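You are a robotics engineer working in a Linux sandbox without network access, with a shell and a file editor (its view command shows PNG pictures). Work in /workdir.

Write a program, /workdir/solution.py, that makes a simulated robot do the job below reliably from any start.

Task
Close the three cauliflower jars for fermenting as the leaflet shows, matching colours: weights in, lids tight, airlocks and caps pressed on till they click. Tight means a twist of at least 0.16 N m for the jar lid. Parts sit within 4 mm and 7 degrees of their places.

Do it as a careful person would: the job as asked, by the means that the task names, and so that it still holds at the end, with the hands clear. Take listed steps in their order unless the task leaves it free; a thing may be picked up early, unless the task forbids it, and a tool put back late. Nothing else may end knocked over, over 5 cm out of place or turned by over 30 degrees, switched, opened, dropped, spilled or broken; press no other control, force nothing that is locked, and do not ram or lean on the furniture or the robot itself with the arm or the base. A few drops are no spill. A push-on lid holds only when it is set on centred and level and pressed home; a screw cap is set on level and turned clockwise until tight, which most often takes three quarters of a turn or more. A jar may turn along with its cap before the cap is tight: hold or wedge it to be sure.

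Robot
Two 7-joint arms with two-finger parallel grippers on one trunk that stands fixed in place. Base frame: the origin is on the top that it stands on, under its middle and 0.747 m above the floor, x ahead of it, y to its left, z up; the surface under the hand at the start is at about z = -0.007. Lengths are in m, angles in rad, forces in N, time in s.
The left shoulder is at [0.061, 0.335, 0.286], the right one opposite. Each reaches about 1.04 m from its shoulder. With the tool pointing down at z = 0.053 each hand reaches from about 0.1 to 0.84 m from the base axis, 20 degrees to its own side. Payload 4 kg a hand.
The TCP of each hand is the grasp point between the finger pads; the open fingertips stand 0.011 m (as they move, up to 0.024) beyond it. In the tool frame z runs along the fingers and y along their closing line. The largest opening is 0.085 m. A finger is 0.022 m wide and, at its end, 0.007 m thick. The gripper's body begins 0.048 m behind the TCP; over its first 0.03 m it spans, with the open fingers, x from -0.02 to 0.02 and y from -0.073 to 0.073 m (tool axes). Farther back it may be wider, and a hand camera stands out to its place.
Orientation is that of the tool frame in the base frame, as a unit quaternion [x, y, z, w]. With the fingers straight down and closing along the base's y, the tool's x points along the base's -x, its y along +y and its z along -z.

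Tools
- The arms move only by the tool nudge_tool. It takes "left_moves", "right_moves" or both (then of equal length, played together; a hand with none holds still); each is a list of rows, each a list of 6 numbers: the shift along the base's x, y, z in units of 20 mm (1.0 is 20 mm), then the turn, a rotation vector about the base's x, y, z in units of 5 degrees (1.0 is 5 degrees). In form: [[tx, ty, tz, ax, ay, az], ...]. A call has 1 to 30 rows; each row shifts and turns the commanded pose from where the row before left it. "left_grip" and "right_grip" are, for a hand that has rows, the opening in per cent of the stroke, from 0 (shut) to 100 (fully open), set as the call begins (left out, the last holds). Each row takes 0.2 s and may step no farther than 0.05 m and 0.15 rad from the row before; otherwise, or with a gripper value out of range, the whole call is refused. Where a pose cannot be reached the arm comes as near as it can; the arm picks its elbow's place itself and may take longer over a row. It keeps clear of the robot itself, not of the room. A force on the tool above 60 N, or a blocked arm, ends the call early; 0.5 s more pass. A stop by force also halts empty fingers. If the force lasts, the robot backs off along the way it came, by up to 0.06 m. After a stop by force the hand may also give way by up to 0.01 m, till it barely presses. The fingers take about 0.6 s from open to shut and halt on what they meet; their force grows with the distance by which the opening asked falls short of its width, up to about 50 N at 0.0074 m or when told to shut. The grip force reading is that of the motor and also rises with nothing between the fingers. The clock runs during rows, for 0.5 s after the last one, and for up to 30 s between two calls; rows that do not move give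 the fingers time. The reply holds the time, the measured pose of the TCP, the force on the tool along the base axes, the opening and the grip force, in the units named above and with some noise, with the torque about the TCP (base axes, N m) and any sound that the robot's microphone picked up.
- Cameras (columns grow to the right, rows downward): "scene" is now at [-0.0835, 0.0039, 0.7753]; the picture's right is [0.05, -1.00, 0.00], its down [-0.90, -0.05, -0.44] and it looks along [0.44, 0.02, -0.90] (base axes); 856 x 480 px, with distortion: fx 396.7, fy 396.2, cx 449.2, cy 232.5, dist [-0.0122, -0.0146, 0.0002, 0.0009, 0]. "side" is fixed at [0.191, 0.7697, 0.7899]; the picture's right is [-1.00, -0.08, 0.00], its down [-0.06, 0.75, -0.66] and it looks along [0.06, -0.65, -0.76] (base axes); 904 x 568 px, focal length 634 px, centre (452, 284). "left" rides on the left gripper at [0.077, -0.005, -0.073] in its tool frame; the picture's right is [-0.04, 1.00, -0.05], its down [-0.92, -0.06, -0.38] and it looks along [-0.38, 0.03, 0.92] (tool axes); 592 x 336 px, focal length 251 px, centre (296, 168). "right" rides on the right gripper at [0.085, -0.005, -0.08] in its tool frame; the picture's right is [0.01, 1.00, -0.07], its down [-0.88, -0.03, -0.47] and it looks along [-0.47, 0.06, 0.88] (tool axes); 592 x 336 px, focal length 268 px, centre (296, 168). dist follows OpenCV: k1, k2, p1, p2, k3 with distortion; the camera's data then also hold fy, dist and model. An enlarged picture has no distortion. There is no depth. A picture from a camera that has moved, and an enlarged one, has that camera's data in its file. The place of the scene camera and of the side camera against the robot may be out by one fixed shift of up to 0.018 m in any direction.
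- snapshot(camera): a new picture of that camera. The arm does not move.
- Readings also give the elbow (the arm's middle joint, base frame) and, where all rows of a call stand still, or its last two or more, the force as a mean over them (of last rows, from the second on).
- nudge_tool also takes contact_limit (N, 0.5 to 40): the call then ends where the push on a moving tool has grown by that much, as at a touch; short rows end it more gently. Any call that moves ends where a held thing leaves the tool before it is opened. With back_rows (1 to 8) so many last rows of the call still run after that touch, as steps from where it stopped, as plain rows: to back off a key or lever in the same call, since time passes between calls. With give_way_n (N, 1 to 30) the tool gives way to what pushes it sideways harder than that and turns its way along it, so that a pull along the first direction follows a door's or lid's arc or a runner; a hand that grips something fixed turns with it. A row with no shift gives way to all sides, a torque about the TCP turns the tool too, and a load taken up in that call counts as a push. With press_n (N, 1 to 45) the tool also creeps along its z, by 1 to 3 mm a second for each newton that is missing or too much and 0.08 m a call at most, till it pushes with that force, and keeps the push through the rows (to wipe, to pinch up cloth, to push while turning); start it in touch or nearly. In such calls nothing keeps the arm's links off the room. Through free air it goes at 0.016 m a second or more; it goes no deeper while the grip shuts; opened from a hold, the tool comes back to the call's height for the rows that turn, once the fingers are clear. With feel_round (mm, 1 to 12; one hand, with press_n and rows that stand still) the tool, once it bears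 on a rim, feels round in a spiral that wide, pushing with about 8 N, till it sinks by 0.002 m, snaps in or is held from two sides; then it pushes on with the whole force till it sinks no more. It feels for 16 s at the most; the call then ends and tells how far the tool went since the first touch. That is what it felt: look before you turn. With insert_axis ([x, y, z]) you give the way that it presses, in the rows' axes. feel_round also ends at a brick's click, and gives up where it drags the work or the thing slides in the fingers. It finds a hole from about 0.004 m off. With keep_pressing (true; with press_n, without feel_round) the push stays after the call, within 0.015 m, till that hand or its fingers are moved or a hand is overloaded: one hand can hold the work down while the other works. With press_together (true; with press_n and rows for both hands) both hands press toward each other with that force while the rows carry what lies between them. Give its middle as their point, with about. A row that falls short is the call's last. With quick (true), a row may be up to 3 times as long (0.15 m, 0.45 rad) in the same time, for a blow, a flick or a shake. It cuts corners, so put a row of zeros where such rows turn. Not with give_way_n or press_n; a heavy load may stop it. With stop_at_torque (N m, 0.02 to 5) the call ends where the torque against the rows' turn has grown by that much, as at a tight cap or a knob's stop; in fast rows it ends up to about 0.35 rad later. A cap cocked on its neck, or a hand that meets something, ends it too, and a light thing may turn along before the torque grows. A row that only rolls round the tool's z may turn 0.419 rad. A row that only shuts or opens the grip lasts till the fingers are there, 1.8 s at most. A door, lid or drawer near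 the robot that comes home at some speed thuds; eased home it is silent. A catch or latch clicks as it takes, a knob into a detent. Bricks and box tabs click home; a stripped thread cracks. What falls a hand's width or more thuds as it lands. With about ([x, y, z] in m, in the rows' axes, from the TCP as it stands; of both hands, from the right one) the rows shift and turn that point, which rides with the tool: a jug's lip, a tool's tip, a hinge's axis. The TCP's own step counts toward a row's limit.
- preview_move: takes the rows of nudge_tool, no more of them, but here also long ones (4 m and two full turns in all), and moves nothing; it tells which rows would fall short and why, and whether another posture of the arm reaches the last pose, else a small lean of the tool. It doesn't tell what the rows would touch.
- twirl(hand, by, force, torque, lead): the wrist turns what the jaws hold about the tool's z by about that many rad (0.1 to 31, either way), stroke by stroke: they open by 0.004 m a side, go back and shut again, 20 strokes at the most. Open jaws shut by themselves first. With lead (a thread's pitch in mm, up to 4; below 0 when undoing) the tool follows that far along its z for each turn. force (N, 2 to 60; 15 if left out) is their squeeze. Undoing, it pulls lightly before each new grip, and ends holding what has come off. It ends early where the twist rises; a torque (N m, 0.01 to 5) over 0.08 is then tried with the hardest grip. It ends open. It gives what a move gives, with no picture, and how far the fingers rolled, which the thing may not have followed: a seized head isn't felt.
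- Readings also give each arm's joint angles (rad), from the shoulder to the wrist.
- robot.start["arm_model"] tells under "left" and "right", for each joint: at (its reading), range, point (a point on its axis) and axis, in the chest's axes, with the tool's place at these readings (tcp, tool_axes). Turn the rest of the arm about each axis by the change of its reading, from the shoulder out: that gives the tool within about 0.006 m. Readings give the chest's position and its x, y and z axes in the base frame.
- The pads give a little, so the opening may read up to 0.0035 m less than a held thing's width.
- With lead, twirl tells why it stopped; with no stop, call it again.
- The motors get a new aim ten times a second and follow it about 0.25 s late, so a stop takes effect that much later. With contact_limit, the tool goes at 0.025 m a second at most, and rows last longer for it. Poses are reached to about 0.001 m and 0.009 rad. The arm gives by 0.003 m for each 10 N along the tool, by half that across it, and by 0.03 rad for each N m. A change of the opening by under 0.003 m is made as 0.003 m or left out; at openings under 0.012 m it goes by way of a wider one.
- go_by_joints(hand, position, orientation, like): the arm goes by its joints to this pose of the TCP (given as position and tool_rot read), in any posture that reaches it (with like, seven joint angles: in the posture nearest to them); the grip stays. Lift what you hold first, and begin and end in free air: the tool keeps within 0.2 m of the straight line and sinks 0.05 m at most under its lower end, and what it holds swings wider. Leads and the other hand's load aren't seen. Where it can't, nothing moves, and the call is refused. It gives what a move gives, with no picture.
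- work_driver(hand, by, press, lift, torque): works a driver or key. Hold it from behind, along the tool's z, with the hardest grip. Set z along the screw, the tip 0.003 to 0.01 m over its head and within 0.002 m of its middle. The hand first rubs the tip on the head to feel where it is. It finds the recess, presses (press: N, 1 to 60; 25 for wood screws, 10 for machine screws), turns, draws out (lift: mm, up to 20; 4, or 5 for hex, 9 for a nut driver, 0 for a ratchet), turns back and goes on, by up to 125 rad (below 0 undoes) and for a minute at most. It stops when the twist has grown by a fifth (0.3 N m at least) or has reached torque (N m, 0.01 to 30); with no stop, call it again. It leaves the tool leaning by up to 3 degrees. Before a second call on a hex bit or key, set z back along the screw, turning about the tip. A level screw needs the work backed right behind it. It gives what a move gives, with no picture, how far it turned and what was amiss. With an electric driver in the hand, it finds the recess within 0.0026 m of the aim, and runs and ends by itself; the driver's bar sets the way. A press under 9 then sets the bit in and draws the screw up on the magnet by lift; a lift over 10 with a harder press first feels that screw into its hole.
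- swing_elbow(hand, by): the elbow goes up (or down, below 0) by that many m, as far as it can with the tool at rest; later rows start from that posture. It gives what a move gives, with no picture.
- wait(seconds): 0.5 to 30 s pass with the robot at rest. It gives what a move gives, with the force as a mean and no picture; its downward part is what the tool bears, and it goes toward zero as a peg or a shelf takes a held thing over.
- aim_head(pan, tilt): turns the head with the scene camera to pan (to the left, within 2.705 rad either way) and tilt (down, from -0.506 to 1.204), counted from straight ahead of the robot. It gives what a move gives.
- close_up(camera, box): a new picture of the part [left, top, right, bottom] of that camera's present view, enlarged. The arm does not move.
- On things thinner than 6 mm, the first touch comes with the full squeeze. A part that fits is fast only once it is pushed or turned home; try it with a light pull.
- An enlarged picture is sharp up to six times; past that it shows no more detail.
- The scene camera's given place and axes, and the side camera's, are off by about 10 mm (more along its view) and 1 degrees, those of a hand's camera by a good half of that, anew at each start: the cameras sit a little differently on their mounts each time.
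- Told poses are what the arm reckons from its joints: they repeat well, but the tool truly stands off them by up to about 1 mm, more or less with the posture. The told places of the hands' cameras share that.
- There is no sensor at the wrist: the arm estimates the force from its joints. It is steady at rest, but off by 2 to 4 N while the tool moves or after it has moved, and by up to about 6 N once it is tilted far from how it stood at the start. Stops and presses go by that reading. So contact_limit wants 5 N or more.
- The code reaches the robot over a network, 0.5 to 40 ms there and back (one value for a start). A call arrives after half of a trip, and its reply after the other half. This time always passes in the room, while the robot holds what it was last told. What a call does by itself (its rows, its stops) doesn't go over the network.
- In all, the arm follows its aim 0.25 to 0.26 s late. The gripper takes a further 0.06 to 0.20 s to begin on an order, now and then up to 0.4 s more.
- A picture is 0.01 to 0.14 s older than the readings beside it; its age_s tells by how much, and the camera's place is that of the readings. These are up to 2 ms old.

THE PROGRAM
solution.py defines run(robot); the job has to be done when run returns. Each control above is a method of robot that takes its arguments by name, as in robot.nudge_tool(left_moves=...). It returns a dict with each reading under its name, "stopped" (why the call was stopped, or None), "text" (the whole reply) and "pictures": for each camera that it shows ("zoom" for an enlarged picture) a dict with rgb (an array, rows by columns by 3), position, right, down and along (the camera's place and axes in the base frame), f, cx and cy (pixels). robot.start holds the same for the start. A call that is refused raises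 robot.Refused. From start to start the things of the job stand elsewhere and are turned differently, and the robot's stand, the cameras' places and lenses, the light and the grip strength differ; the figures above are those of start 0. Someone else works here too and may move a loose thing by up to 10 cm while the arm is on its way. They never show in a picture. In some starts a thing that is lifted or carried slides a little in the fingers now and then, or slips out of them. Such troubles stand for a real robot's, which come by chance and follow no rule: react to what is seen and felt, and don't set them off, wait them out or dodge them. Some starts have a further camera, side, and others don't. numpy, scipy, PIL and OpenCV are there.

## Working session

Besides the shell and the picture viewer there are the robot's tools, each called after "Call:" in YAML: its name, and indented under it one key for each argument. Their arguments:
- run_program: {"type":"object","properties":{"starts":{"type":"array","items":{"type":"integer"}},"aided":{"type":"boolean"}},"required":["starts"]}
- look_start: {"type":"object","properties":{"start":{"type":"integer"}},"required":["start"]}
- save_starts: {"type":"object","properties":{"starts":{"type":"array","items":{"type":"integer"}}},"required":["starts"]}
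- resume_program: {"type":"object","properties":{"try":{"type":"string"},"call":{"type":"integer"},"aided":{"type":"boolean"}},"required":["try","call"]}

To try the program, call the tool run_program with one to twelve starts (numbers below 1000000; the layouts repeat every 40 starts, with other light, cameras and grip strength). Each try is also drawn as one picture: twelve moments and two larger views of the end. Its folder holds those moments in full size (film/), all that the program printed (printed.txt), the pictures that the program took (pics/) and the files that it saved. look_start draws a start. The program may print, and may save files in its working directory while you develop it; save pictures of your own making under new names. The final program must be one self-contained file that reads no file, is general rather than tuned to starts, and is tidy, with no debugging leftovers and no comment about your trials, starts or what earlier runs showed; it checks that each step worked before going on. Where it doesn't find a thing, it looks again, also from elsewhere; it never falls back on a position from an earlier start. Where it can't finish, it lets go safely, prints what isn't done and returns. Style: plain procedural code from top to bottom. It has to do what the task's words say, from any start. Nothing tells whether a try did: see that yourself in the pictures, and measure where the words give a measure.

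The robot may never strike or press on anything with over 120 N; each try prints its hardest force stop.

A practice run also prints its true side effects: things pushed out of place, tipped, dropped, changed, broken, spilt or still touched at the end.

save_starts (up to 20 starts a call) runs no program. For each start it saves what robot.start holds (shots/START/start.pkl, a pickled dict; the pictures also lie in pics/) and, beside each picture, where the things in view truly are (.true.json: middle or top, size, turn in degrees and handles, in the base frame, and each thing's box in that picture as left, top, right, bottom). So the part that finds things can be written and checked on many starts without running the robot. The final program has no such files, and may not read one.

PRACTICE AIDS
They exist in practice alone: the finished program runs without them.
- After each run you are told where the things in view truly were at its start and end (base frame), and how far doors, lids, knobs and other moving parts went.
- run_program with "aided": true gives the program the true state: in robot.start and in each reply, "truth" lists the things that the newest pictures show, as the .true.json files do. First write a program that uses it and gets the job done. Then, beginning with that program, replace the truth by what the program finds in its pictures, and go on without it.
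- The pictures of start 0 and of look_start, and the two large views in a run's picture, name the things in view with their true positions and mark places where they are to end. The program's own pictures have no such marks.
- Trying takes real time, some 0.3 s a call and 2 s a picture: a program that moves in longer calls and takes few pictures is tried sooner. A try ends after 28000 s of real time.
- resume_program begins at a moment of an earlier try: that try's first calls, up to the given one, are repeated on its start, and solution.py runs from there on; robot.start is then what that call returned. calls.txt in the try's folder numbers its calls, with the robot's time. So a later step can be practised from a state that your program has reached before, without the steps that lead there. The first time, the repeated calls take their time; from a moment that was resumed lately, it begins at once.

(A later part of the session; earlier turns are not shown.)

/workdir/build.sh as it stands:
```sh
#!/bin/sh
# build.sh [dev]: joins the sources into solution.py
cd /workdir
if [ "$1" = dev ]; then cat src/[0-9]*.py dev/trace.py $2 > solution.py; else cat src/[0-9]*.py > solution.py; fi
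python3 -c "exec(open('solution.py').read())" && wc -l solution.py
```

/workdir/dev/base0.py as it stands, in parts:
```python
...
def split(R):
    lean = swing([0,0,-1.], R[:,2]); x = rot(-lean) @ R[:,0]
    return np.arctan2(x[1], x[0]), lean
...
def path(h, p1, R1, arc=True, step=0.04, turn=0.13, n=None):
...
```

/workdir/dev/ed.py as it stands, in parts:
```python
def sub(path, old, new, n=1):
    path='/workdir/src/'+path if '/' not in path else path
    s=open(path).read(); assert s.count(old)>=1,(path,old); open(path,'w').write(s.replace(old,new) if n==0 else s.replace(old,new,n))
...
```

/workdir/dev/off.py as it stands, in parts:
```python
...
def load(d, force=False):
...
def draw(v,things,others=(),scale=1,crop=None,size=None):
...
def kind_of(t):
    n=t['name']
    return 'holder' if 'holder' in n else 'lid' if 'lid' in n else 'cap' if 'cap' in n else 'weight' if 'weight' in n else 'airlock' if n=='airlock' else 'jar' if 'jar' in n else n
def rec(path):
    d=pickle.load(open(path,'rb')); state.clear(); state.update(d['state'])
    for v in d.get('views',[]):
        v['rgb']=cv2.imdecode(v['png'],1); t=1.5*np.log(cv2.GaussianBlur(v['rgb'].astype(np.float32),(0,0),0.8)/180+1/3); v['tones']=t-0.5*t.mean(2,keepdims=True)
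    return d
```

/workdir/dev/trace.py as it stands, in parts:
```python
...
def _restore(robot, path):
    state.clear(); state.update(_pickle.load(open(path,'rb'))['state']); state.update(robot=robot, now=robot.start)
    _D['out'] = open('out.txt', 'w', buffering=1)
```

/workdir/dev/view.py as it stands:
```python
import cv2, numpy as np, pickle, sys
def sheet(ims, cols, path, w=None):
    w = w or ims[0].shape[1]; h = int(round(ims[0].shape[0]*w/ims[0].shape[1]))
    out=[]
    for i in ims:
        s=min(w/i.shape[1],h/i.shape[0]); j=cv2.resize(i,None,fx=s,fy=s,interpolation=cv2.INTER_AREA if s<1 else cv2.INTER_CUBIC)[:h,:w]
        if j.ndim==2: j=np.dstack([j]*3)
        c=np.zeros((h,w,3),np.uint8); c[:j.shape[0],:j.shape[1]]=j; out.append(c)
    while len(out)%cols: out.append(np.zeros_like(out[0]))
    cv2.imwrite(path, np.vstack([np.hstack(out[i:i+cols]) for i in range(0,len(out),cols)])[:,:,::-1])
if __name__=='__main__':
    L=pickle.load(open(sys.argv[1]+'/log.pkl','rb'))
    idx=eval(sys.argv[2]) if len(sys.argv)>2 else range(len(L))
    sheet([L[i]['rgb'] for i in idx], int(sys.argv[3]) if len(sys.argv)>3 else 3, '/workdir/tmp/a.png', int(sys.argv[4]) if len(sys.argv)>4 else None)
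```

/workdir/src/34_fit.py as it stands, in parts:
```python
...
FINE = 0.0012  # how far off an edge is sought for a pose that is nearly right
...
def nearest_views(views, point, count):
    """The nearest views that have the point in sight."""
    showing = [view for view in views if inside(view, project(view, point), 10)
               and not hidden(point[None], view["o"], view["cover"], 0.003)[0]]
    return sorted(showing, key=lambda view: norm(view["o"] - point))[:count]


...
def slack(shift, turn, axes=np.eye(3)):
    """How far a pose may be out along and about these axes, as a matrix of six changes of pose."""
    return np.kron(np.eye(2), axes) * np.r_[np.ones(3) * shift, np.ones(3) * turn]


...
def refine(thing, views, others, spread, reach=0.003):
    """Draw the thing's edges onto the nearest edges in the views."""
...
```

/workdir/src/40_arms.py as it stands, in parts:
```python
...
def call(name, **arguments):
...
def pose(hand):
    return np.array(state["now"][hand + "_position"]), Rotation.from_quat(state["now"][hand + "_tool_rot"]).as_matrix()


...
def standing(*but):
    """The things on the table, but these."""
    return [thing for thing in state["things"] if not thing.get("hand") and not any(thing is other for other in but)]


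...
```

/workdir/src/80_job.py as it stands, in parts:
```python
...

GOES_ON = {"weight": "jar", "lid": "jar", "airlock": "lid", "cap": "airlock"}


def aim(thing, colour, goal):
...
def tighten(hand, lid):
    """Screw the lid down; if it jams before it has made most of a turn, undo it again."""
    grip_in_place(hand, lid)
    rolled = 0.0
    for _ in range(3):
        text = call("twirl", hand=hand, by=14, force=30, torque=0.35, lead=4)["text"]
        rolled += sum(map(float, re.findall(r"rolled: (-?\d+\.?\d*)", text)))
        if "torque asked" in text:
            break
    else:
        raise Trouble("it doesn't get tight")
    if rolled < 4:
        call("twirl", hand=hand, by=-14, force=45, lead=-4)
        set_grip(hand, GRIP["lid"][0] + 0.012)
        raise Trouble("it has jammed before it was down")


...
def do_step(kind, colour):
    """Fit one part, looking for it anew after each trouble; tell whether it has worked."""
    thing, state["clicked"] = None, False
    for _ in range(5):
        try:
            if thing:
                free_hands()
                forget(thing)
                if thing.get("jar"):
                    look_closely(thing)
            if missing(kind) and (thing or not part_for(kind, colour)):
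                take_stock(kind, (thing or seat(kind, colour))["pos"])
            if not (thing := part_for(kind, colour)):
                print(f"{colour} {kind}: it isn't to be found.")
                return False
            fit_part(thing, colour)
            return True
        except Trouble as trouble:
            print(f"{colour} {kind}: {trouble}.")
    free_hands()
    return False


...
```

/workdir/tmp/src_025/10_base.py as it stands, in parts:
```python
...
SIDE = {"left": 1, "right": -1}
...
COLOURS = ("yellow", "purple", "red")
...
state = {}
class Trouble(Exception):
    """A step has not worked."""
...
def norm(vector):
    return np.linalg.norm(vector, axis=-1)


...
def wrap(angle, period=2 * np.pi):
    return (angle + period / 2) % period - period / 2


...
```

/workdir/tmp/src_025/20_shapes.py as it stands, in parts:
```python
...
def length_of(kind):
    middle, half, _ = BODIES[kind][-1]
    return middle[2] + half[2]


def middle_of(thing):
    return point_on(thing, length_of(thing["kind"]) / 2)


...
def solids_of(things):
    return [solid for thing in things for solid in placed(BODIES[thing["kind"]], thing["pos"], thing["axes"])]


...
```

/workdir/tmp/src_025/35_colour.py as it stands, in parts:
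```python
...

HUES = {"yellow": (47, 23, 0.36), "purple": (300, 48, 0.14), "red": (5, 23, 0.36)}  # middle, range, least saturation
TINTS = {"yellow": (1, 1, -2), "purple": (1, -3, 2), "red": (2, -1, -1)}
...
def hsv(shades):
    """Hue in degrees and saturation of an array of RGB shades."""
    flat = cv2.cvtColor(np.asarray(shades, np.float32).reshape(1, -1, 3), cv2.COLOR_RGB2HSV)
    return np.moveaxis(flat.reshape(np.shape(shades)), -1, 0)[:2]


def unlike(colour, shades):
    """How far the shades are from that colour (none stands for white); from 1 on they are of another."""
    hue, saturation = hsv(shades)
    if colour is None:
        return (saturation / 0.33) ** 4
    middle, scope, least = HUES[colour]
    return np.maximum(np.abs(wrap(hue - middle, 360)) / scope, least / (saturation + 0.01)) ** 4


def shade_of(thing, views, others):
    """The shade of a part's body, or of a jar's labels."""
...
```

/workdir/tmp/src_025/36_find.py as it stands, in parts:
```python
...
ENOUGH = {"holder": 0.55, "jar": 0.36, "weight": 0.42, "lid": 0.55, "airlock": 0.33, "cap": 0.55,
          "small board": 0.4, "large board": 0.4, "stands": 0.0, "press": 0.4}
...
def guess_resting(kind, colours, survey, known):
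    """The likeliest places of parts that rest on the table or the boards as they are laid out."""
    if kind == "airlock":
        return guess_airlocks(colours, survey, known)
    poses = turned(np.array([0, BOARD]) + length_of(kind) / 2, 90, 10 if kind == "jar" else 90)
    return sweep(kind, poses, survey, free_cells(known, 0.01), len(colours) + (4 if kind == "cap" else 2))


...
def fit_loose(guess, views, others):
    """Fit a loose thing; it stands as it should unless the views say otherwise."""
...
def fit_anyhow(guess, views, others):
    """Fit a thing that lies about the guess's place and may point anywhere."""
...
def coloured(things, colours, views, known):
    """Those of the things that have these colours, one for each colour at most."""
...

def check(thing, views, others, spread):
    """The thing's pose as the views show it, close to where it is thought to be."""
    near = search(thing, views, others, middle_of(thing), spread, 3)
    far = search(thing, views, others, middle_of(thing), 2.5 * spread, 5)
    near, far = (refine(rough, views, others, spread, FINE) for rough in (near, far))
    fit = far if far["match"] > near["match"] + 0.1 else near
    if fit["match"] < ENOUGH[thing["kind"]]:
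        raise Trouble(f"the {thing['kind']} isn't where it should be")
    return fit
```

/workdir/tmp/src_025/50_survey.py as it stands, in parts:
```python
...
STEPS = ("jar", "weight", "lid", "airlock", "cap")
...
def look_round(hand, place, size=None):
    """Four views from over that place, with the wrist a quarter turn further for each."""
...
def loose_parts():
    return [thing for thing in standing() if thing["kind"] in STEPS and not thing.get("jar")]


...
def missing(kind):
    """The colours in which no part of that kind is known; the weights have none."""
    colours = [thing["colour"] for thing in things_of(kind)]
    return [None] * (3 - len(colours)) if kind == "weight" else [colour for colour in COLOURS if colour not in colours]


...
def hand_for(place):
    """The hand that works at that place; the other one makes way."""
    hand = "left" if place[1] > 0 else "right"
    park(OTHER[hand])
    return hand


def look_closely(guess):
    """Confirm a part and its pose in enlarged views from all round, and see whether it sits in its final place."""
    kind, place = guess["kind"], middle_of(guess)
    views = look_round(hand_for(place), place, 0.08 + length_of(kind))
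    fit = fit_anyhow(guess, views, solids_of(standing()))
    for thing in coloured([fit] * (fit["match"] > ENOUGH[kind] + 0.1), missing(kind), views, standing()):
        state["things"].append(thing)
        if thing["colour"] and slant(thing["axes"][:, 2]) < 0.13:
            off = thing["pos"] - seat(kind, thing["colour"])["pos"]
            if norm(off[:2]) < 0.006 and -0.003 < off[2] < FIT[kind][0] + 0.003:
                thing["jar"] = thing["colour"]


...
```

```bash
cd /workdir && python3 - <<'E'
exec(open('dev/ed.py').read())
sub('36_find.py','''def check(thing, views, others, spread):''','''def likeness(fit, views, others):
    """The match of a fitted thing, allowing that each view is slightly out."""
    fits = [refine(fit, [view], others, slack(0.002, 0.02), FINE) for view in views]
    return max(fit["match"], np.average([own["match"] for own in fits], weights=[own["count"] + 1 for own in fits]))


def check(thing, views, others, spread):''')
sub('36_find.py','''    if fit["match"] < ENOUGH[thing["kind"]]:
        raise Trouble(f"the''','''    if likeness(fit, views, others) < ENOUGH[thing["kind"]]:
        raise Trouble(f"the''')
E
cat > dev/t33.py <<'E'
import sys; sys.path.insert(0,'/workdir/dev')
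from off import *
R=[]
for p in sorted(glob.glob('/workdir/runs/0[12]*/v*_near.pkl')):
    d=rec(p); fit=d['fit']; views=d['views']
    if 'things' not in state or not d['truth']: continue
    c=[x for x in d['truth'] if kind_of(x)==fit['kind']]
    err=min([norm((x['centre']-middle_of(fit))) for x in c]+[1])
    try: o=solids_of(standing())
    except Exception as e: continue
    R.append((p[14:],fit['kind'],err,fit['match'],likeness(fit,views,o)))
np.set_printoptions(precision=2)
for kind in STEPS:
    P=np.array([r[3:] for r in R if r[1]==kind and r[2]<0.006]); N=np.array([r[3:] for r in R if r[1]==kind and r[2]>=0.006]).reshape(-1,2)
    print(kind,len(P),len(N),ENOUGH[kind]+0.1)
    for k in (0,1): print('   pos',np.sort(P[:,k])[:6],'neg',np.sort(N[:,k])[::-1][:8])
for r in R:
    if r[2]>=0.006 and r[4]>ENOUGH[r[1]]+0.05: print(r)
E
python3 dev/t33.py
```

```text
jar 25 2 0.45999999999999996
   pos [0.37 0.44 0.45 0.48 0.48 0.48] neg [0.48 0.47]
   pos [0.51 0.58 0.59 0.61 0.61 0.62] neg [0.48 0.47]
weight 14 9 0.52
   pos [0.71 0.73 0.77 0.8  0.81 0.81] neg [0.96 0.96 0.96 0.95 0.94 0.94 0.94 0.85]
   pos [0.73 0.74 0.77 0.8  0.82 0.82] neg [0.96 0.96 0.96 0.95 0.94 0.94 0.94 0.85]
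lid 11 6 0.65
   pos [0.75 0.78 0.79 0.79 0.81 0.84] neg [0.95 0.95 0.94 0.94 0.92 0.27]
   pos [0.75 0.8  0.81 0.83 0.83 0.85] neg [0.95 0.95 0.94 0.94 0.92 0.38]
airlock 22 5 0.43000000000000005
   pos [0.13 0.56 0.57 0.59 0.6  0.6 ] neg [0.35 0.17 0.16 0.15 0.14]
   pos [0.14 0.59 0.59 0.6  0.62 0.62] neg [0.35 0.19 0.16 0.15 0.15]
cap 18 6 0.65
   pos [0.64 0.67 0.75 0.76 0.76 0.76] neg [0.54 0.37 0.35 0.29 0.23 0.22]
   pos [0.71 0.71 0.76 0.76 0.79 0.79] neg [0.56 0.38 0.37 0.29 0.24 0.23]
('017_start13/v0294_near.pkl', 'weight', np.float64(0.010720309635157922), 0.9432030150461209, 0.9432030150461209)
('017_start13/v0345_near.pkl', 'weight', np.float64(0.010837945614008596), 0.849023452253671, 0.849023452253671)
('017_start13/v0425_near.pkl', 'lid', np.float64(0.011596285276877429), 0.9428514708369433, 0.9428514708369433)
('017_start14/v0375_near.pkl', 'lid', np.float64(0.012894611171340676), 0.9224360284144216, 0.9224360284144216)
('017_start16/v0261_near.pkl', 'weight', np.float64(0.011365580353192605), 0.963500813026447, 0.963500813026447)
('017_start16/v0480_near.pkl', 'lid', np.float64(0.01269241670570249), 0.948012055498714, 0.948012055498714)
('017_start17/v0349_near.pkl', 'weight', np.float64(0.00915042780954545), 0.9633024492190873, 0.9633024492190873)
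('017_start17/v0462_near.pkl', 'weight', np.float64(0.010694003511057747), 0.9499919475791664, 0.9499919475791664)
('017_start18/v0344_near.pkl', 'weight', np.float64(0.007385223558665263), 0.7699519470376751, 0.7699519470376751)
('017_start19/v0356_near.pkl', 'weight', np.float64(0.012154510103642479), 0.9631229513508627, 0.9631229513508627)
('017_start19/v0410_near.pkl', 'weight', np.float64(0.014836485597840085), 0.9368464022293629, 0.9368464022293629)
('017_start19/v0465_near.pkl', 'weight', np.float64(0.012750121086089309), 0.9444218598779197, 0.9444218598779197)
('017_start19/v0555_near.pkl', 'lid', np.float64(0.013530099430993356), 0.9461958842121343, 0.9461958842121343)
('017_start19/v0637_near.pkl', 'lid', np.float64(0.013574582076458433), 0.9397512163060475, 0.9397512163060475)
('019_start42/v0097_near.pkl', 'jar', np.float64(0.02747875798341183), 0.46572585150869844, 0.46572585150869844)
('019_start42/v0137_near.pkl', 'jar', np.float64(0.011073843802813331), 0.4784680221827359, 0.4784680221827359)
```

```bash
cd /workdir && python3 - <<'E'
exec(open('dev/ed.py').read())
sub('50_survey.py','''    views = look_round(hand_for(place), place, 0.08 + length_of(kind))
    fit = fit_anyhow(guess, views, solids_of(standing()))
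    for thing in coloured([fit] * (fit["match"] > ENOUGH[kind] + 0.1), missing(kind), views, standing()):
''','''    views, others = look_round(hand_for(place), place, 0.08 + length_of(kind)), solids_of(standing())
    fit = fit_anyhow(guess, views, others)
    if likeness(fit, views, others) < ENOUGH[kind] + 0.1:
        return
    for thing in coloured([fit], missing(kind), views, standing()):
''')
sub('80_job.py','''    for _ in range(5):
        try:''','''    for _ in range(8):
        try:''')
E
cat > dev/t34.py <<'E'
import sys; sys.path.insert(0,'/workdir/dev')
from off import *
d=rec(glob.glob('/workdir/runs/025_start24/v*_survey.pkl')[0]); views=d['views']; survey={'views':views}
known=[t for t in state['things'] if t['kind'] in('holder','press','lid','jar')]
G=guess_resting('cap',list(COLOURS),survey,known)
for g in G:
    f=fit_loose(g,views,solids_of(known)); s=shade_of(f,views,solids_of(known)); print(middle_of(g),g['match'],middle_of(f),f['match'],s,hsv(s))
c=[0.167,0.453,0.011]
sheet([draw(v,[],crop=c,size=0.12) for v in nearest_views(views,np.array(c),8)],4,'/workdir/tmp/a.png',330)
print(state['boards'])
E
python3 dev/t34.py
```

```text
[ 0.228  -0.27    0.0124] 0.80411273 [ 0.2275 -0.2706  0.0124] 0.8174607553482607 [0.9954 1.     0.8571] [61.9179  0.1429]
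[ 0.2    -0.33    0.0124] 0.79253715 [ 0.2014 -0.33    0.0124] 0.8730658569359965 [0.959  0.6438 1.    ] [293.0964   0.3562]
[ 0.162  -0.126   0.0044] 0.7019797 [ 0.162  -0.1264  0.0044] 0.8543814877801525 [1.     0.4529 0.4354] [1.8596 0.5646]
[0.18   0.328  0.0124] 0.6653234 [0.1783 0.3289 0.007 ] 0.7995256725813217 [0.9961 1.     0.9883] [79.9612  0.0117]
[0.17   0.202  0.0044] 0.63465 [ 0.1678  0.2021 -0.001 ] 0.7599567087227748 [1.     1.     0.9883] [59.9994  0.0117]
[ 0.376  -0.314   0.0124] 0.38285127 [ 0.3784 -0.3128  0.0124] 0.3802637925339666 [1.     0.4011 0.3242] [6.8293 0.6758]
[ 0.406  -0.334   0.0124] 0.36332476 [ 0.4067 -0.3331  0.0124] 0.35447076222890067 [0.9231 1.     0.8214] [85.8462  0.1786]
[{'kind': 'large board', 'colour': None, 'pos': array([ 0.309 , -0.2421, -0.0021]), 'axes': array([[-0.9989, -0.0468,  0.    ],
       [ 0.0468, -0.9989,  0.    ],
       [ 0.    ,  0.    ,  1.    ]]), 'match': 0.7877348200327172, 'count': 979}, {'kind': 'small board', 'colour': None, 'pos': array([ 0.2474,  0.3557, -0.0021]), 'axes': array([[ 0.9998,  0.0193,  0.    ],
       [-0.0193,  0.9998,  0.    ],
       [ 0.    ,  0.    ,  1.    ]]), 'match': 0.684725915200998, 'count': 1353}]
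```

View /workdir/tmp/a.png

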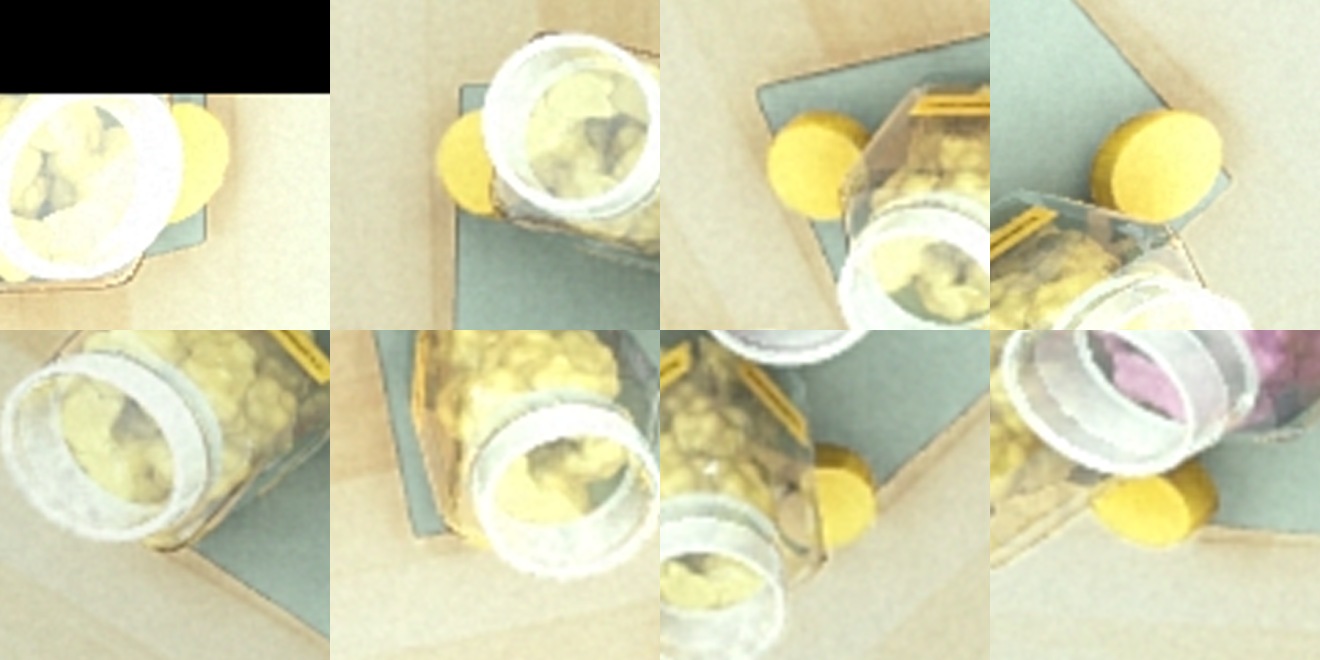

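```bash
cd /workdir && cat > dev/t35.py <<'E'
import sys; sys.path.insert(0,'/workdir/dev')
from off import *
R={}
for p in sorted(glob.glob('/workdir/runs/%s/v*_survey.pkl'%sys.argv[1])):
    d=rec(p); views=d['views']
    for t in loose_parts():
        if t['kind']!='jar':
            s=shade_of(t,views,solids_of(standing(t))); R.setdefault((str(t['colour']),t['kind']),[]).append((*hsv(s),t['match'],int(p.split('start')[1].split('/')[0])))
np.set_printoptions(precision=2)
for k,v in sorted(R.items()):
    v=np.array(v); h=wrap(v[:,0],360) if k[0]=='red' else v[:,0]
    print(k,len(v),'hue',np.sort(h)[[0,1,-2,-1]].round(),v[np.argsort(h)[[0,-1]],3],'sat',np.sort(v[:,1])[[0,1,-2,-1]],v[np.argsort(v[:,1])[[0,-1]],3],'m',np.sort(v[:,2])[:3])
E
python3 dev/t35.py '0[12]*'
```

```text
('None', 'cap') 37 hue [  0.   8. 297. 297.] [4. 4.] sat [0.41 0.42 0.59 0.73] [10.  4.] m [0.77 0.77 0.77]
('None', 'lid') 8 hue [  4.   4. 300. 300.] [4. 4.] sat [0.51 0.55 0.83 0.83] [4. 4.] m [0.86 0.87 0.87]
('None', 'weight') 218 hue [  0.   0. 349. 358.] [15. 65.] sat [0.   0.   0.28 0.28] [15. 11.] m [0.38 0.38 0.4 ]
('purple', 'airlock') 101 hue [  0.   0. 357. 358.] [11. 18.] sat [0.   0.   0.54 0.55] [11. 56.] m [0.13 0.37 0.37]
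('purple', 'cap') 174 hue [  0. 272. 331. 331.] [19. 15.] sat [0.   0.36 0.57 0.58] [19. 16.] m [0.71 0.71 0.72]
('purple', 'lid') 77 hue [  0.   0. 315. 316.] [11. 18.] sat [0.   0.   0.57 0.58] [11.  6.] m [0.78 0.79 0.81]
('red', 'airlock') 114 hue [-2. -0. 13. 14.] [43. 47.] sat [0.  0.  0.9 0.9] [15. 50.] m [0.43 0.44 0.44]
('red', 'cap') 178 hue [-6. -5. 15. 51.] [ 6. 18.] sat [0.   0.   0.84 0.85] [ 4. 19.] m [0.77 0.79 0.79]
('red', 'lid') 86 hue [-2. -1. 14. 14.] [40. 18.] sat [0.   0.62 0.89 0.9 ] [15. 56.] m [0.82 0.82 0.84]
('yellow', 'airlock') 84 hue [ 0.  0. 54. 55.] [ 5. 50.] sat [0.   0.   0.93 0.93] [ 5. 56.] m [0.38 0.39 0.4 ]
('yellow', 'cap') 104 hue [ 0.  0. 60. 62.] [14. 57.] sat [0.   0.   0.98 0.98] [14. 18.] m [0.75 0.75 0.75]
('yellow', 'lid') 76 hue [37. 37. 53. 53.] [11. 10.] sat [0.36 0.6  0.96 0.97] [18. 48.] m [0.86 0.87 0.88]
```

```bash
cd /workdir && sed -i "s#v\*_survey#v00[0-7]?_survey#" dev/t35.py && python3 dev/t35.py '0[12]*'; cat dev/light.py; python3 dev/light.py | tail -30
```

```text
('None', 'weight') 150 hue [  0.   1. 349. 358.] [15. 65.] sat [0.   0.   0.26 0.28] [15. 46.] m [0.38 0.4  0.5 ]
('purple', 'airlock') 50 hue [274. 276. 330. 341.] [44. 42.] sat [0.22 0.23 0.54 0.55] [ 2. 56.] m [0.37 0.39 0.39]
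('purple', 'cap') 50 hue [272. 274. 311. 330.] [49. 15.] sat [0.36 0.36 0.56 0.57] [24. 65.] m [0.72 0.82 0.82]
('purple', 'lid') 50 hue [269. 272. 315. 316.] [44. 18.] sat [0.39 0.39 0.56 0.58] [52.  6.] m [0.78 0.79 0.81]
('red', 'airlock') 50 hue [-2. -0. 13. 14.] [43. 47.] sat [0.5  0.53 0.9  0.9 ] [66. 50.] m [0.43 0.44 0.44]
('red', 'cap') 50 hue [-6. -5. 13. 13.] [ 6. 19.] sat [0.56 0.59 0.81 0.84] [24.  0.] m [0.82 0.83 0.83]
('red', 'lid') 50 hue [-2. -1. 13. 13.] [40. 18.] sat [0.62 0.62 0.84 0.9 ] [44. 56.] m [0.86 0.87 0.88]
('yellow', 'airlock') 50 hue [37. 38. 53. 55.] [43. 50.] sat [0.66 0.66 0.93 0.93] [ 1. 56.] m [0.38 0.39 0.4 ]
('yellow', 'cap') 49 hue [39. 40. 60. 62.] [46. 57.] sat [0.49 0.5  0.92 0.92] [10.  5.] m [0.75 0.76 0.77]
('yellow', 'lid') 50 hue [37. 38. 53. 53.] [46. 10.] sat [0.6  0.61 0.96 0.97] [10. 48.] m [0.87 0.88 0.88]
import glob,cv2,numpy as np,os
R=[]
for d in glob.glob('/workdir/shots/*'):
    for h in ('left','right'):
        im=cv2.imread(d+'/pics/000_%s.png'%h)[:230,:,::-1]; g=im.mean(2)
        t=1.5*np.log(cv2.GaussianBlur(im.astype(np.float32),(0,0),0.8)/180+1/3); t-=0.5*t.mean(2,keepdims=True)
        m=np.sqrt((cv2.Sobel(t,cv2.CV_32F,1,0,scale=1/8)**2+cv2.Sobel(t,cv2.CV_32F,0,1,scale=1/8)**2).sum(2))
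        R.append((os.path.basename(d)+h[0],np.median(g),(im.max(2)>250).mean()*100,np.percentile(m,25)*1000,100*im[...,0].mean()/im[...,2].mean(),100*im[...,1].mean()/im[...,::2].mean()))
for k,n in enumerate(('median','clip','noise','r/b','g'),1):
    S=sorted(R,key=lambda r:r[k]); print(n,*['%s:%.1f'%(r[0],r[k]) for r in S[:6]],'... %.1f ...'%S[len(S)//2][k],*['%s:%.1f'%(r[0],r[k]) for r in S[-6:]])
print([(r[0],np.round(r[1:]).tolist()) for r in R if r[0] in('23r','24l','24r')])
median 6r:60.7 65r:73.7 105r:73.7 13r:74.7 91l:78.0 16r:79.7 ... 113.7 ... 124l:162.0 5l:166.7 80l:174.3 27l:175.3 4l:177.0 66l:187.7
clip 3l:0.0 84l:0.0 84r:0.0 87l:0.0 64r:0.0 134r:0.0 ... 0.0 ... 27r:17.7 80l:19.6 4l:20.5 27l:20.5 61l:21.2 66l:30.6
noise 1l:3.2 13l:3.5 4l:3.7 27l:3.9 81l:3.9 124l:4.2 ... 7.3 ... 3r:10.8 86r:10.9 91r:11.0 88r:11.8 14r:12.7 105r:14.7
r/b 1l:121.8 107l:121.9 95l:125.5 5l:125.7 24l:127.5 83l:129.0 ... 158.5 ... 122r:216.2 0r:217.0 86r:218.7 103r:229.2 90r:245.6 126r:247.0
g 10r:86.0 104r:89.8 124l:89.8 91r:90.1 94r:90.8 137r:91.0 ... 101.1 ... 97r:110.8 126r:111.1 90l:111.2 101l:111.6 96l:112.6 135r:114.0
[('23r', [82.0, 0.0, 7.0, 163.0, 97.0]), ('24l', [147.0, 0.0, 7.0, 127.0, 105.0]), ('24r', [91.0, 0.0, 6.0, 152.0, 98.0])]
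```

```bash
cd /workdir && ls runs/025_start20 | grep -v "^v0"; grep twirl runs/025_start20/out.txt | cut -c1-900; cat > dev/t36.py <<'E'
import sys; sys.path.insert(0,'/workdir/dev')
from off import *
np.set_printoptions(precision=1)
for r in sorted(glob.glob('/workdir/runs/%s'%sys.argv[1])):
    out=[];first=None;last=None
    for p in sorted(glob.glob(r+'/v*_check.pkl')):
        d=pickle.load(open(p,'rb'))
        for t in d['truth']:
            if kind_of(t)=='holder':
                v=np.r_[np.array(t['centre'][:2])*1000,t['turn'] if 'turn' in t else t['yaw']]
                if first is None: first=last=v
                if abs(v-last).max()>0.6: out.append('%s%s %s'%(p[-14:-10],d['thing']['kind'][0],v-first)); last=v
    print(r[14:],*out)
E
python3 -c "
import pickle,glob
d=pickle.load(open(sorted(glob.glob('/workdir/runs/025_start20/v*_check.pkl'))[-1],'rb')); print([t for t in d['truth'] if 'holder' in t['name'] or 'lid' in t['name']][:3])"; python3 dev/t36.py '02[05]*'
```

```text
all.txt
calls.txt
film
film.png
out.txt
pics
printed.txt
solution.py
 234  483.9       twirl right  [349.4 248.  126.4] F [ 0.1  1.1 -0.2] w 0.0696 the twist at the wrist rose to the torque asked for fingers rolled: 8.936 strokes: 5
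 261  571.7       twirl right  [350.1 160.7 124.9] F [-0.1  0.8  0.7] w 0.0684 the twist at the wrist rose to the torque asked for fingers rolled: 9.303 strokes: 6
 286  646.8       twirl right  [349.8  73.2 125.5] F [2.6 1.4 0.9] w 0.0692 the twist at the wrist rose to the torque asked for fingers rolled: 9.111 strokes: 5
[{'name': 'jar holder', 'centre': [0.35, 0.161, 0.01], 'size': [0.27, 0.092, 0.036], 'yaw': -90.0, 'tilt': 0, 'foot_top_z': [-0.008, 0.028]}, {'name': 'jar lid', 'centre': [0.35, 0.249, 0.116], 'size': [0.055, 0.055, 0.031], 'yaw': -3.0, 'tilt': 0, 'foot_top_z': [0.101, 0.132]}, {'name': 'jar lid', 'centre': [0.35, 0.161, 0.116], 'size': [0.055, 0.055, 0.031], 'yaw': 165.0, 'tilt': 0, 'foot_top_z': [0.101, 0.132]}]
020_start46 0232l [-1. -1. -2.]
020_start47 0203l [ 0. -1. -1.]
020_start48 0225l [ 0.  0. -1.] 0252l [-1. -1. -3.]
020_start49
020_start50
020_start52 0282a [ 0.  0. -1.]
020_start53 0202l [0. 1. 0.] 0228l [-1.  1. -1.]
020_start55 0086j [-1.  0.  0.] 0272l [0. 0. 0.]
020_start56
020_start57
025_start105 0097j [0. 0. 1.] 0281a [0. 0. 0.]
025_start126 0302l [-1. -1. -1.] 0329a [-2. -2. -3.]
025_start135
025_start20 0265l [-1.  0. -1.]
025_start23
025_start24 0375l [-2.  0. -1.] 0401l [-2.  0. -2.]
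025_start65 0137w [0. 0. 1.] 0212l [0. 0. 0.] 0239l [-1.  0. -2.]
025_start66 0217l [0. 1. 0.] 0246l [ 0.  1. -1.] 0364a [ 0.  0. -1.] 0387c [ 0.  1. -1.]
```

```bash
cd /workdir && python3 - <<'E'
exec(open('dev/ed.py').read())
sub('35_colour.py','(saturation / 0.33) ** 4','(saturation / 0.38) ** 4')
sub('35_colour.py','(47, 23, 0.36)','(47, 23, 0.38)')
sub('35_colour.py','(5, 23, 0.36)','(5, 23, 0.38)')
E
grep -n "twirl" runs/020_start48/out.txt | cut -c1-200; ls runs/020_start48 | grep v02; cat > dev/x_tw.py <<'E'
def run(robot):
    _restore(robot, sorted(__import__('glob').glob('/workdir/runs/020_start48/v02[0-3]*_check.pkl'))[-1])
    hand = min(SIDE, key=lambda h: pose(h)[0][2])
    for tq in (0.1, 0.16, 0.2, 0.24, 0.28, 0.32, 0.36, 0.45):
        r = call("twirl", hand=hand, by=14, force=30, torque=tq, lead=4)
        T = robot.snapshot(camera='scene')['truth']
        p = pose(hand)[0]
        print(tq, [l for l in r['text'].split('\n') if 'twist' in l or 'rolled' in l], [(t['name'], t['yaw'], t['centre'][2]) for t in T if 'holder' in t['name'] or ('jar' in t['name'] and norm((t['centre'] - p)[:2]) < 0.02)])
E
./build.sh dev dev/x_tw.py
```

```text
46: 221  430.1       twirl right  [348.3 -73.  124.7] F [ 0.2  1.3 -1.9] w 0.0684 the twist at the wrist rose to the torque asked for fingers rolled: 9.46 strokes: 5
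54: 248  511.8       twirl right  [277.8 -21.2 124.1] F [-1.3  0.7 -1. ] w 0.0687 the twist at the wrist rose to the torque asked for fingers rolled: 9.46 strokes: 5
68: 301  658.2       twirl right  [209.4  33.5 125.6] F [-0.4 -0.3 -0.3] w 0.0696 the twist at the wrist rose to the torque asked for fingers rolled: 9.303 strokes: 6
v0205_hold.pkl
v0206_check.pkl
v0217_check.pkl
v0221_part.pkl
v0225_check.pkl
v0232_hold.pkl
v0233_check.pkl
v0244_check.pkl
v0248_part.pkl
v0252_check.pkl
v0265_wide.pkl
v0277_near.pkl
v0277_part.pkl
v0280_check.pkl
v0289_hold.pkl
v0290_check.pkl
v0298_check.pkl
1839 solution.py
```

Call:
resume_program:
  try: "runs/020_start48"
  call: 220
  aided: true

```text
start 48: the program ran to its end; ended at 513 s after 16 calls; force stops 0; side effects: none; picture: runs/026_start48/film.png
truly, at the start (base frame, m): jar holder middle [0.279, -0.021, 0.01], turned 144.0 degrees; turmeric cauliflower jar middle [0.338, 0.295, 0.055], turned -68.0 degrees; pickle weight middle [0.309, -0.213, 0.01], turned 37.0 degrees; beet cauliflower jar middle [0.328, 0.39, 0.055], turned 65.0 degrees; pickle weight middle [0.194, 0.3, 0.01], turned 145.0 degrees; chilli cauliflower jar middle [0.381, 0.208, 0.055], turned 108.0 degrees; pickle weight middle [0.228, 0.354, 0.01], turned 152.0 degrees; jar lid middle [0.389, -0.372, 0.016], turned 165.0 degrees; airlock middle [0.446, -0.236, 0.016], turned -126.0 degrees; airlock cap middle [0.305, -0.289, 0.007], turned 145.0 degrees; jar lid middle [0.387, -0.289, 0.016], turned 156.0 degrees; airlock middle [0.564, -0.322, 0.008], turned 170.0 degrees; airlock cap middle [0.287, -0.35, 0.007], turned -171.0 degrees; jar lid middle [0.369, -0.191, 0.016], turned -117.0 degrees; airlock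 middle [0.478, -0.367, 0.016], turned -115.0 degrees; airlock cap middle [0.287, 0.207, 0.007], turned -156.0 degrees
truly, at the end (base frame, m): jar holder middle [0.279, -0.021, 0.01], turned 143.0 degrees; turmeric cauliflower jar middle [0.349, -0.074, 0.061], turned -129.0 degrees; pickle weight middle [0.348, -0.074, 0.105], turned 43.0 degrees; beet cauliflower jar middle [0.278, -0.021, 0.061], turned 53.0 degrees; pickle weight middle [0.207, 0.032, 0.105], turned 88.0 degrees; chilli cauliflower jar middle [0.208, 0.032, 0.061], turned 54.0 degrees; pickle weight middle [0.278, -0.021, 0.105], turned 48.0 degrees; jar lid middle [0.349, -0.074, 0.117], turned 35.0 degrees; airlock middle [0.446, -0.236, 0.016], turned -126.0 degrees; airlock cap middle [0.305, -0.289, 0.007], turned 145.0 degrees; jar lid middle [0.387, -0.289, 0.016], turned 156.0 degrees; airlock middle [0.564, -0.322, 0.008], turned 170.0 degrees; airlock cap middle [0.287, -0.35, 0.007], turned -171.0 degrees; jar lid middle [0.37, -0.221, 0.016], turned -111.0 degrees; airlock middle [0.478, -0.367, 0.015], turned -115.0 degrees; airlock cap middle [0.287, 0.207, 0.007], turned -156.0 degrees
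0.1 ['fingers rolled: 9.128', 'stopped: the twist at the wrist rose to the torque asked for'] [('jar holder', 144.0, 0.01), ('turmeric cauliflower jar', -126.0, 0.061), ('jar lid', 46.0, 0.117)]
0.16 ['fingers rolled: 0.035', 'stopped: the twist at the wrist rose to the torque asked for'] [('jar holder', 144.0, 0.01), ('turmeric cauliflower jar', -126.0, 0.061), ('jar lid', 38.0, 0.117)]
0.2 ['fingers rolled: 0.035', 'stopped: the twist at the wrist rose to the torque asked for'] [('jar holder', 144.0, 0.01), ('turmeric cauliflower jar', -128.0, 0.061), ('jar lid', 36.0, 0.117)]
0.24 ['fingers rolled: 0.035', 'stopped: the twist at the wrist rose to the torque asked for'] [('jar holder', 143.0, 0.01), ('turmeric cauliflower jar', -128.0, 0.061), ('jar lid', 36.0, 0.117)]
0.28 ['fingers rolled: 0.035', 'stopped: the twist at the wrist rose to the torque asked for'] [('jar holder', 143.0, 0.01), ('turmeric cauliflower jar', -129.0, 0.061), ('jar lid', 35.0, 0.117)]
0.32 ['fingers rolled: 0.035', 'stopped: the twist at the wrist rose to the torque asked for'] [('jar holder', 143.0, 0.01), ('turmeric cauliflower jar', -128.0, 0.061), ('jar lid', 36.0, 0.117)]
0.36 ['fingers rolled: 0.035', 'stopped: the twist at the wrist rose to the torque asked for'] [('jar holder', 143.0, 0.01), ('turmeric cauliflower jar', -128.0, 0.061), ('jar lid', 36.0, 0.117)]
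0.45 ['fingers rolled: 0.035', 'stopped: the twist at the wrist rose to the torque asked for'] [('jar holder', 143.0, 0.01), ('turmeric cauliflower jar', -129.0, 0.061), ('jar lid', 35.0, 0.117)]
```

```bash
cd /workdir && sed -i 's/for tq in (.*):/for tq in (0.26, 0.26, 0.45):/' dev/x_tw.py && ./build.sh dev dev/x_tw.py
```

```text
1839 solution.py
```

Call:
resume_program:
  try: "runs/020_start48"
  call: 220
  aided: true

```text
start 48: the program ran to its end; ended at 454 s after 6 calls; force stops 0; side effects: none; picture: runs/027_start48/film.png
truly, at the start (base frame, m): jar holder middle [0.279, -0.021, 0.01], turned 144.0 degrees; turmeric cauliflower jar middle [0.338, 0.295, 0.055], turned -68.0 degrees; pickle weight middle [0.309, -0.213, 0.01], turned 37.0 degrees; beet cauliflower jar middle [0.328, 0.39, 0.055], turned 65.0 degrees; pickle weight middle [0.194, 0.3, 0.01], turned 145.0 degrees; chilli cauliflower jar middle [0.381, 0.208, 0.055], turned 108.0 degrees; pickle weight middle [0.228, 0.354, 0.01], turned 152.0 degrees; jar lid middle [0.389, -0.372, 0.016], turned 165.0 degrees; airlock middle [0.446, -0.236, 0.016], turned -126.0 degrees; airlock cap middle [0.305, -0.289, 0.007], turned 145.0 degrees; jar lid middle [0.387, -0.289, 0.016], turned 156.0 degrees; airlock middle [0.564, -0.322, 0.008], turned 170.0 degrees; airlock cap middle [0.287, -0.35, 0.007], turned -171.0 degrees; jar lid middle [0.369, -0.191, 0.016], turned -117.0 degrees; airlock middle [0.478, -0.367, 0.016], turned -115.0 degrees; airlock cap middle [0.287, 0.207, 0.007], turned -156.0 degrees
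truly, at the end (base frame, m): jar holder middle [0.279, -0.021, 0.01], turned 142.0 degrees; turmeric cauliflower jar middle [0.348, -0.076, 0.061], turned -130.0 degrees; beet cauliflower jar middle [0.278, -0.021, 0.061], turned 53.0 degrees; pickle weight middle [0.208, 0.033, 0.105], turned 87.0 degrees; chilli cauliflower jar middle [0.209, 0.033, 0.061], turned 53.0 degrees; pickle weight middle [0.278, -0.021, 0.105], turned 47.0 degrees; jar lid middle [0.348, -0.076, 0.117], turned 34.0 degrees; airlock middle [0.446, -0.236, 0.016], turned -126.0 degrees; airlock cap middle [0.305, -0.289, 0.007], turned 145.0 degrees; jar lid middle [0.387, -0.289, 0.016], turned 156.0 degrees; airlock middle [0.564, -0.322, 0.008], turned 170.0 degrees; airlock cap middle [0.287, -0.35, 0.007], turned -171.0 degrees; jar lid middle [0.37, -0.221, 0.016], turned -111.0 degrees; airlock middle [0.478, -0.367, 0.015], turned -115.0 degrees; airlock cap middle [0.287, 0.207, 0.007], turned -156.0 degrees; parts board middle [0.372, -0.295, 0.006], turned -92.0 degrees
0.26 ['fingers rolled: 9.128', 'stopped: the twist at the wrist rose to the torque asked for'] [('jar holder', 143.0, 0.01), ('turmeric cauliflower jar', -128.0, 0.061), ('jar lid', 36.0, 0.117)]
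0.26 ['fingers rolled: 0.035', 'stopped: the twist at the wrist rose to the torque asked for'] [('jar holder', 143.0, 0.01), ('turmeric cauliflower jar', -127.0, 0.061), ('jar lid', 36.0, 0.117)]
0.45 ['fingers rolled: 0.035', 'stopped: the twist at the wrist rose to the torque asked for'] [('jar holder', 142.0, 0.01), ('turmeric cauliflower jar', -130.0, 0.061), ('jar lid', 34.0, 0.117)]
```

Call:
resume_program:
  try: "runs/020_start48"
  call: 247
  aided: true

```text
start 48: the program ran to its end; ended at 536 s after 6 calls; force stops 0; side effects: none; picture: runs/028_start48/film.png
truly, at the start (base frame, m): jar holder middle [0.279, -0.021, 0.01], turned 144.0 degrees; turmeric cauliflower jar middle [0.338, 0.295, 0.055], turned -68.0 degrees; pickle weight middle [0.309, -0.213, 0.01], turned 37.0 degrees; beet cauliflower jar middle [0.328, 0.39, 0.055], turned 65.0 degrees; pickle weight middle [0.194, 0.3, 0.01], turned 145.0 degrees; chilli cauliflower jar middle [0.381, 0.208, 0.055], turned 108.0 degrees; pickle weight middle [0.228, 0.354, 0.01], turned 152.0 degrees; jar lid middle [0.389, -0.372, 0.016], turned 165.0 degrees; airlock middle [0.446, -0.236, 0.016], turned -126.0 degrees; airlock cap middle [0.305, -0.289, 0.007], turned 145.0 degrees; jar lid middle [0.387, -0.289, 0.016], turned 156.0 degrees; airlock middle [0.564, -0.322, 0.008], turned 170.0 degrees; airlock cap middle [0.287, -0.35, 0.007], turned -171.0 degrees; jar lid middle [0.369, -0.191, 0.016], turned -117.0 degrees; airlock middle [0.478, -0.367, 0.016], turned -115.0 degrees; airlock cap middle [0.287, 0.207, 0.007], turned -156.0 degrees
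truly, at the end (base frame, m): jar holder middle [0.278, -0.022, 0.01], turned 142.0 degrees; turmeric cauliflower jar middle [0.348, -0.076, 0.061], turned -129.0 degrees; beet cauliflower jar middle [0.278, -0.022, 0.061], turned 51.0 degrees; pickle weight middle [0.207, 0.032, 0.105], turned 87.0 degrees; chilli cauliflower jar middle [0.209, 0.032, 0.061], turned 53.0 degrees; jar lid middle [0.348, -0.076, 0.117], turned 35.0 degrees; airlock middle [0.446, -0.236, 0.016], turned -126.0 degrees; airlock cap middle [0.305, -0.289, 0.007], turned 145.0 degrees; jar lid middle [0.278, -0.022, 0.117], turned 95.0 degrees; airlock middle [0.564, -0.322, 0.008], turned 170.0 degrees; airlock cap middle [0.287, -0.35, 0.007], turned -171.0 degrees; jar lid middle [0.37, -0.221, 0.016], turned -111.0 degrees; airlock middle [0.478, -0.367, 0.015], turned -115.0 degrees; airlock cap middle [0.287, 0.207, 0.007], turned -156.0 degrees; parts board middle [0.372, -0.295, 0.006], turned -92.0 degrees; parts board middle [0.287, 0.274, -0.004], turned -68.0 degrees
0.26 ['fingers rolled: 9.128', 'stopped: the twist at the wrist rose to the torque asked for'] [('jar holder', 143.0, 0.01), ('beet cauliflower jar', 51.0, 0.061), ('jar lid', 95.0, 0.117)]
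0.26 ['fingers rolled: 0.035', 'stopped: the twist at the wrist rose to the torque asked for'] [('jar holder', 143.0, 0.01), ('beet cauliflower jar', 52.0, 0.061), ('jar lid', 95.0, 0.117)]
0.45 ['fingers rolled: 0.035', 'stopped: the twist at the wrist rose to the torque asked for'] [('jar holder', 142.0, 0.01), ('beet cauliflower jar', 51.0, 0.061), ('jar lid', 95.0, 0.117)]
```

```bash
cd /workdir && python3 - <<'E'
exec(open('dev/ed.py').read())
sub('80_job.py','torque=0.35','torque=TIGHT')
sub('80_job.py','''"cap": "airlock"}
''','''"cap": "airlock"}
TIGHT = 0.26  # the twist for a lid: well over the 0.16 N m asked for, yet hardly enough to turn the holder
''')
E
./build.sh dev
```

```text
1832 solution.py
```

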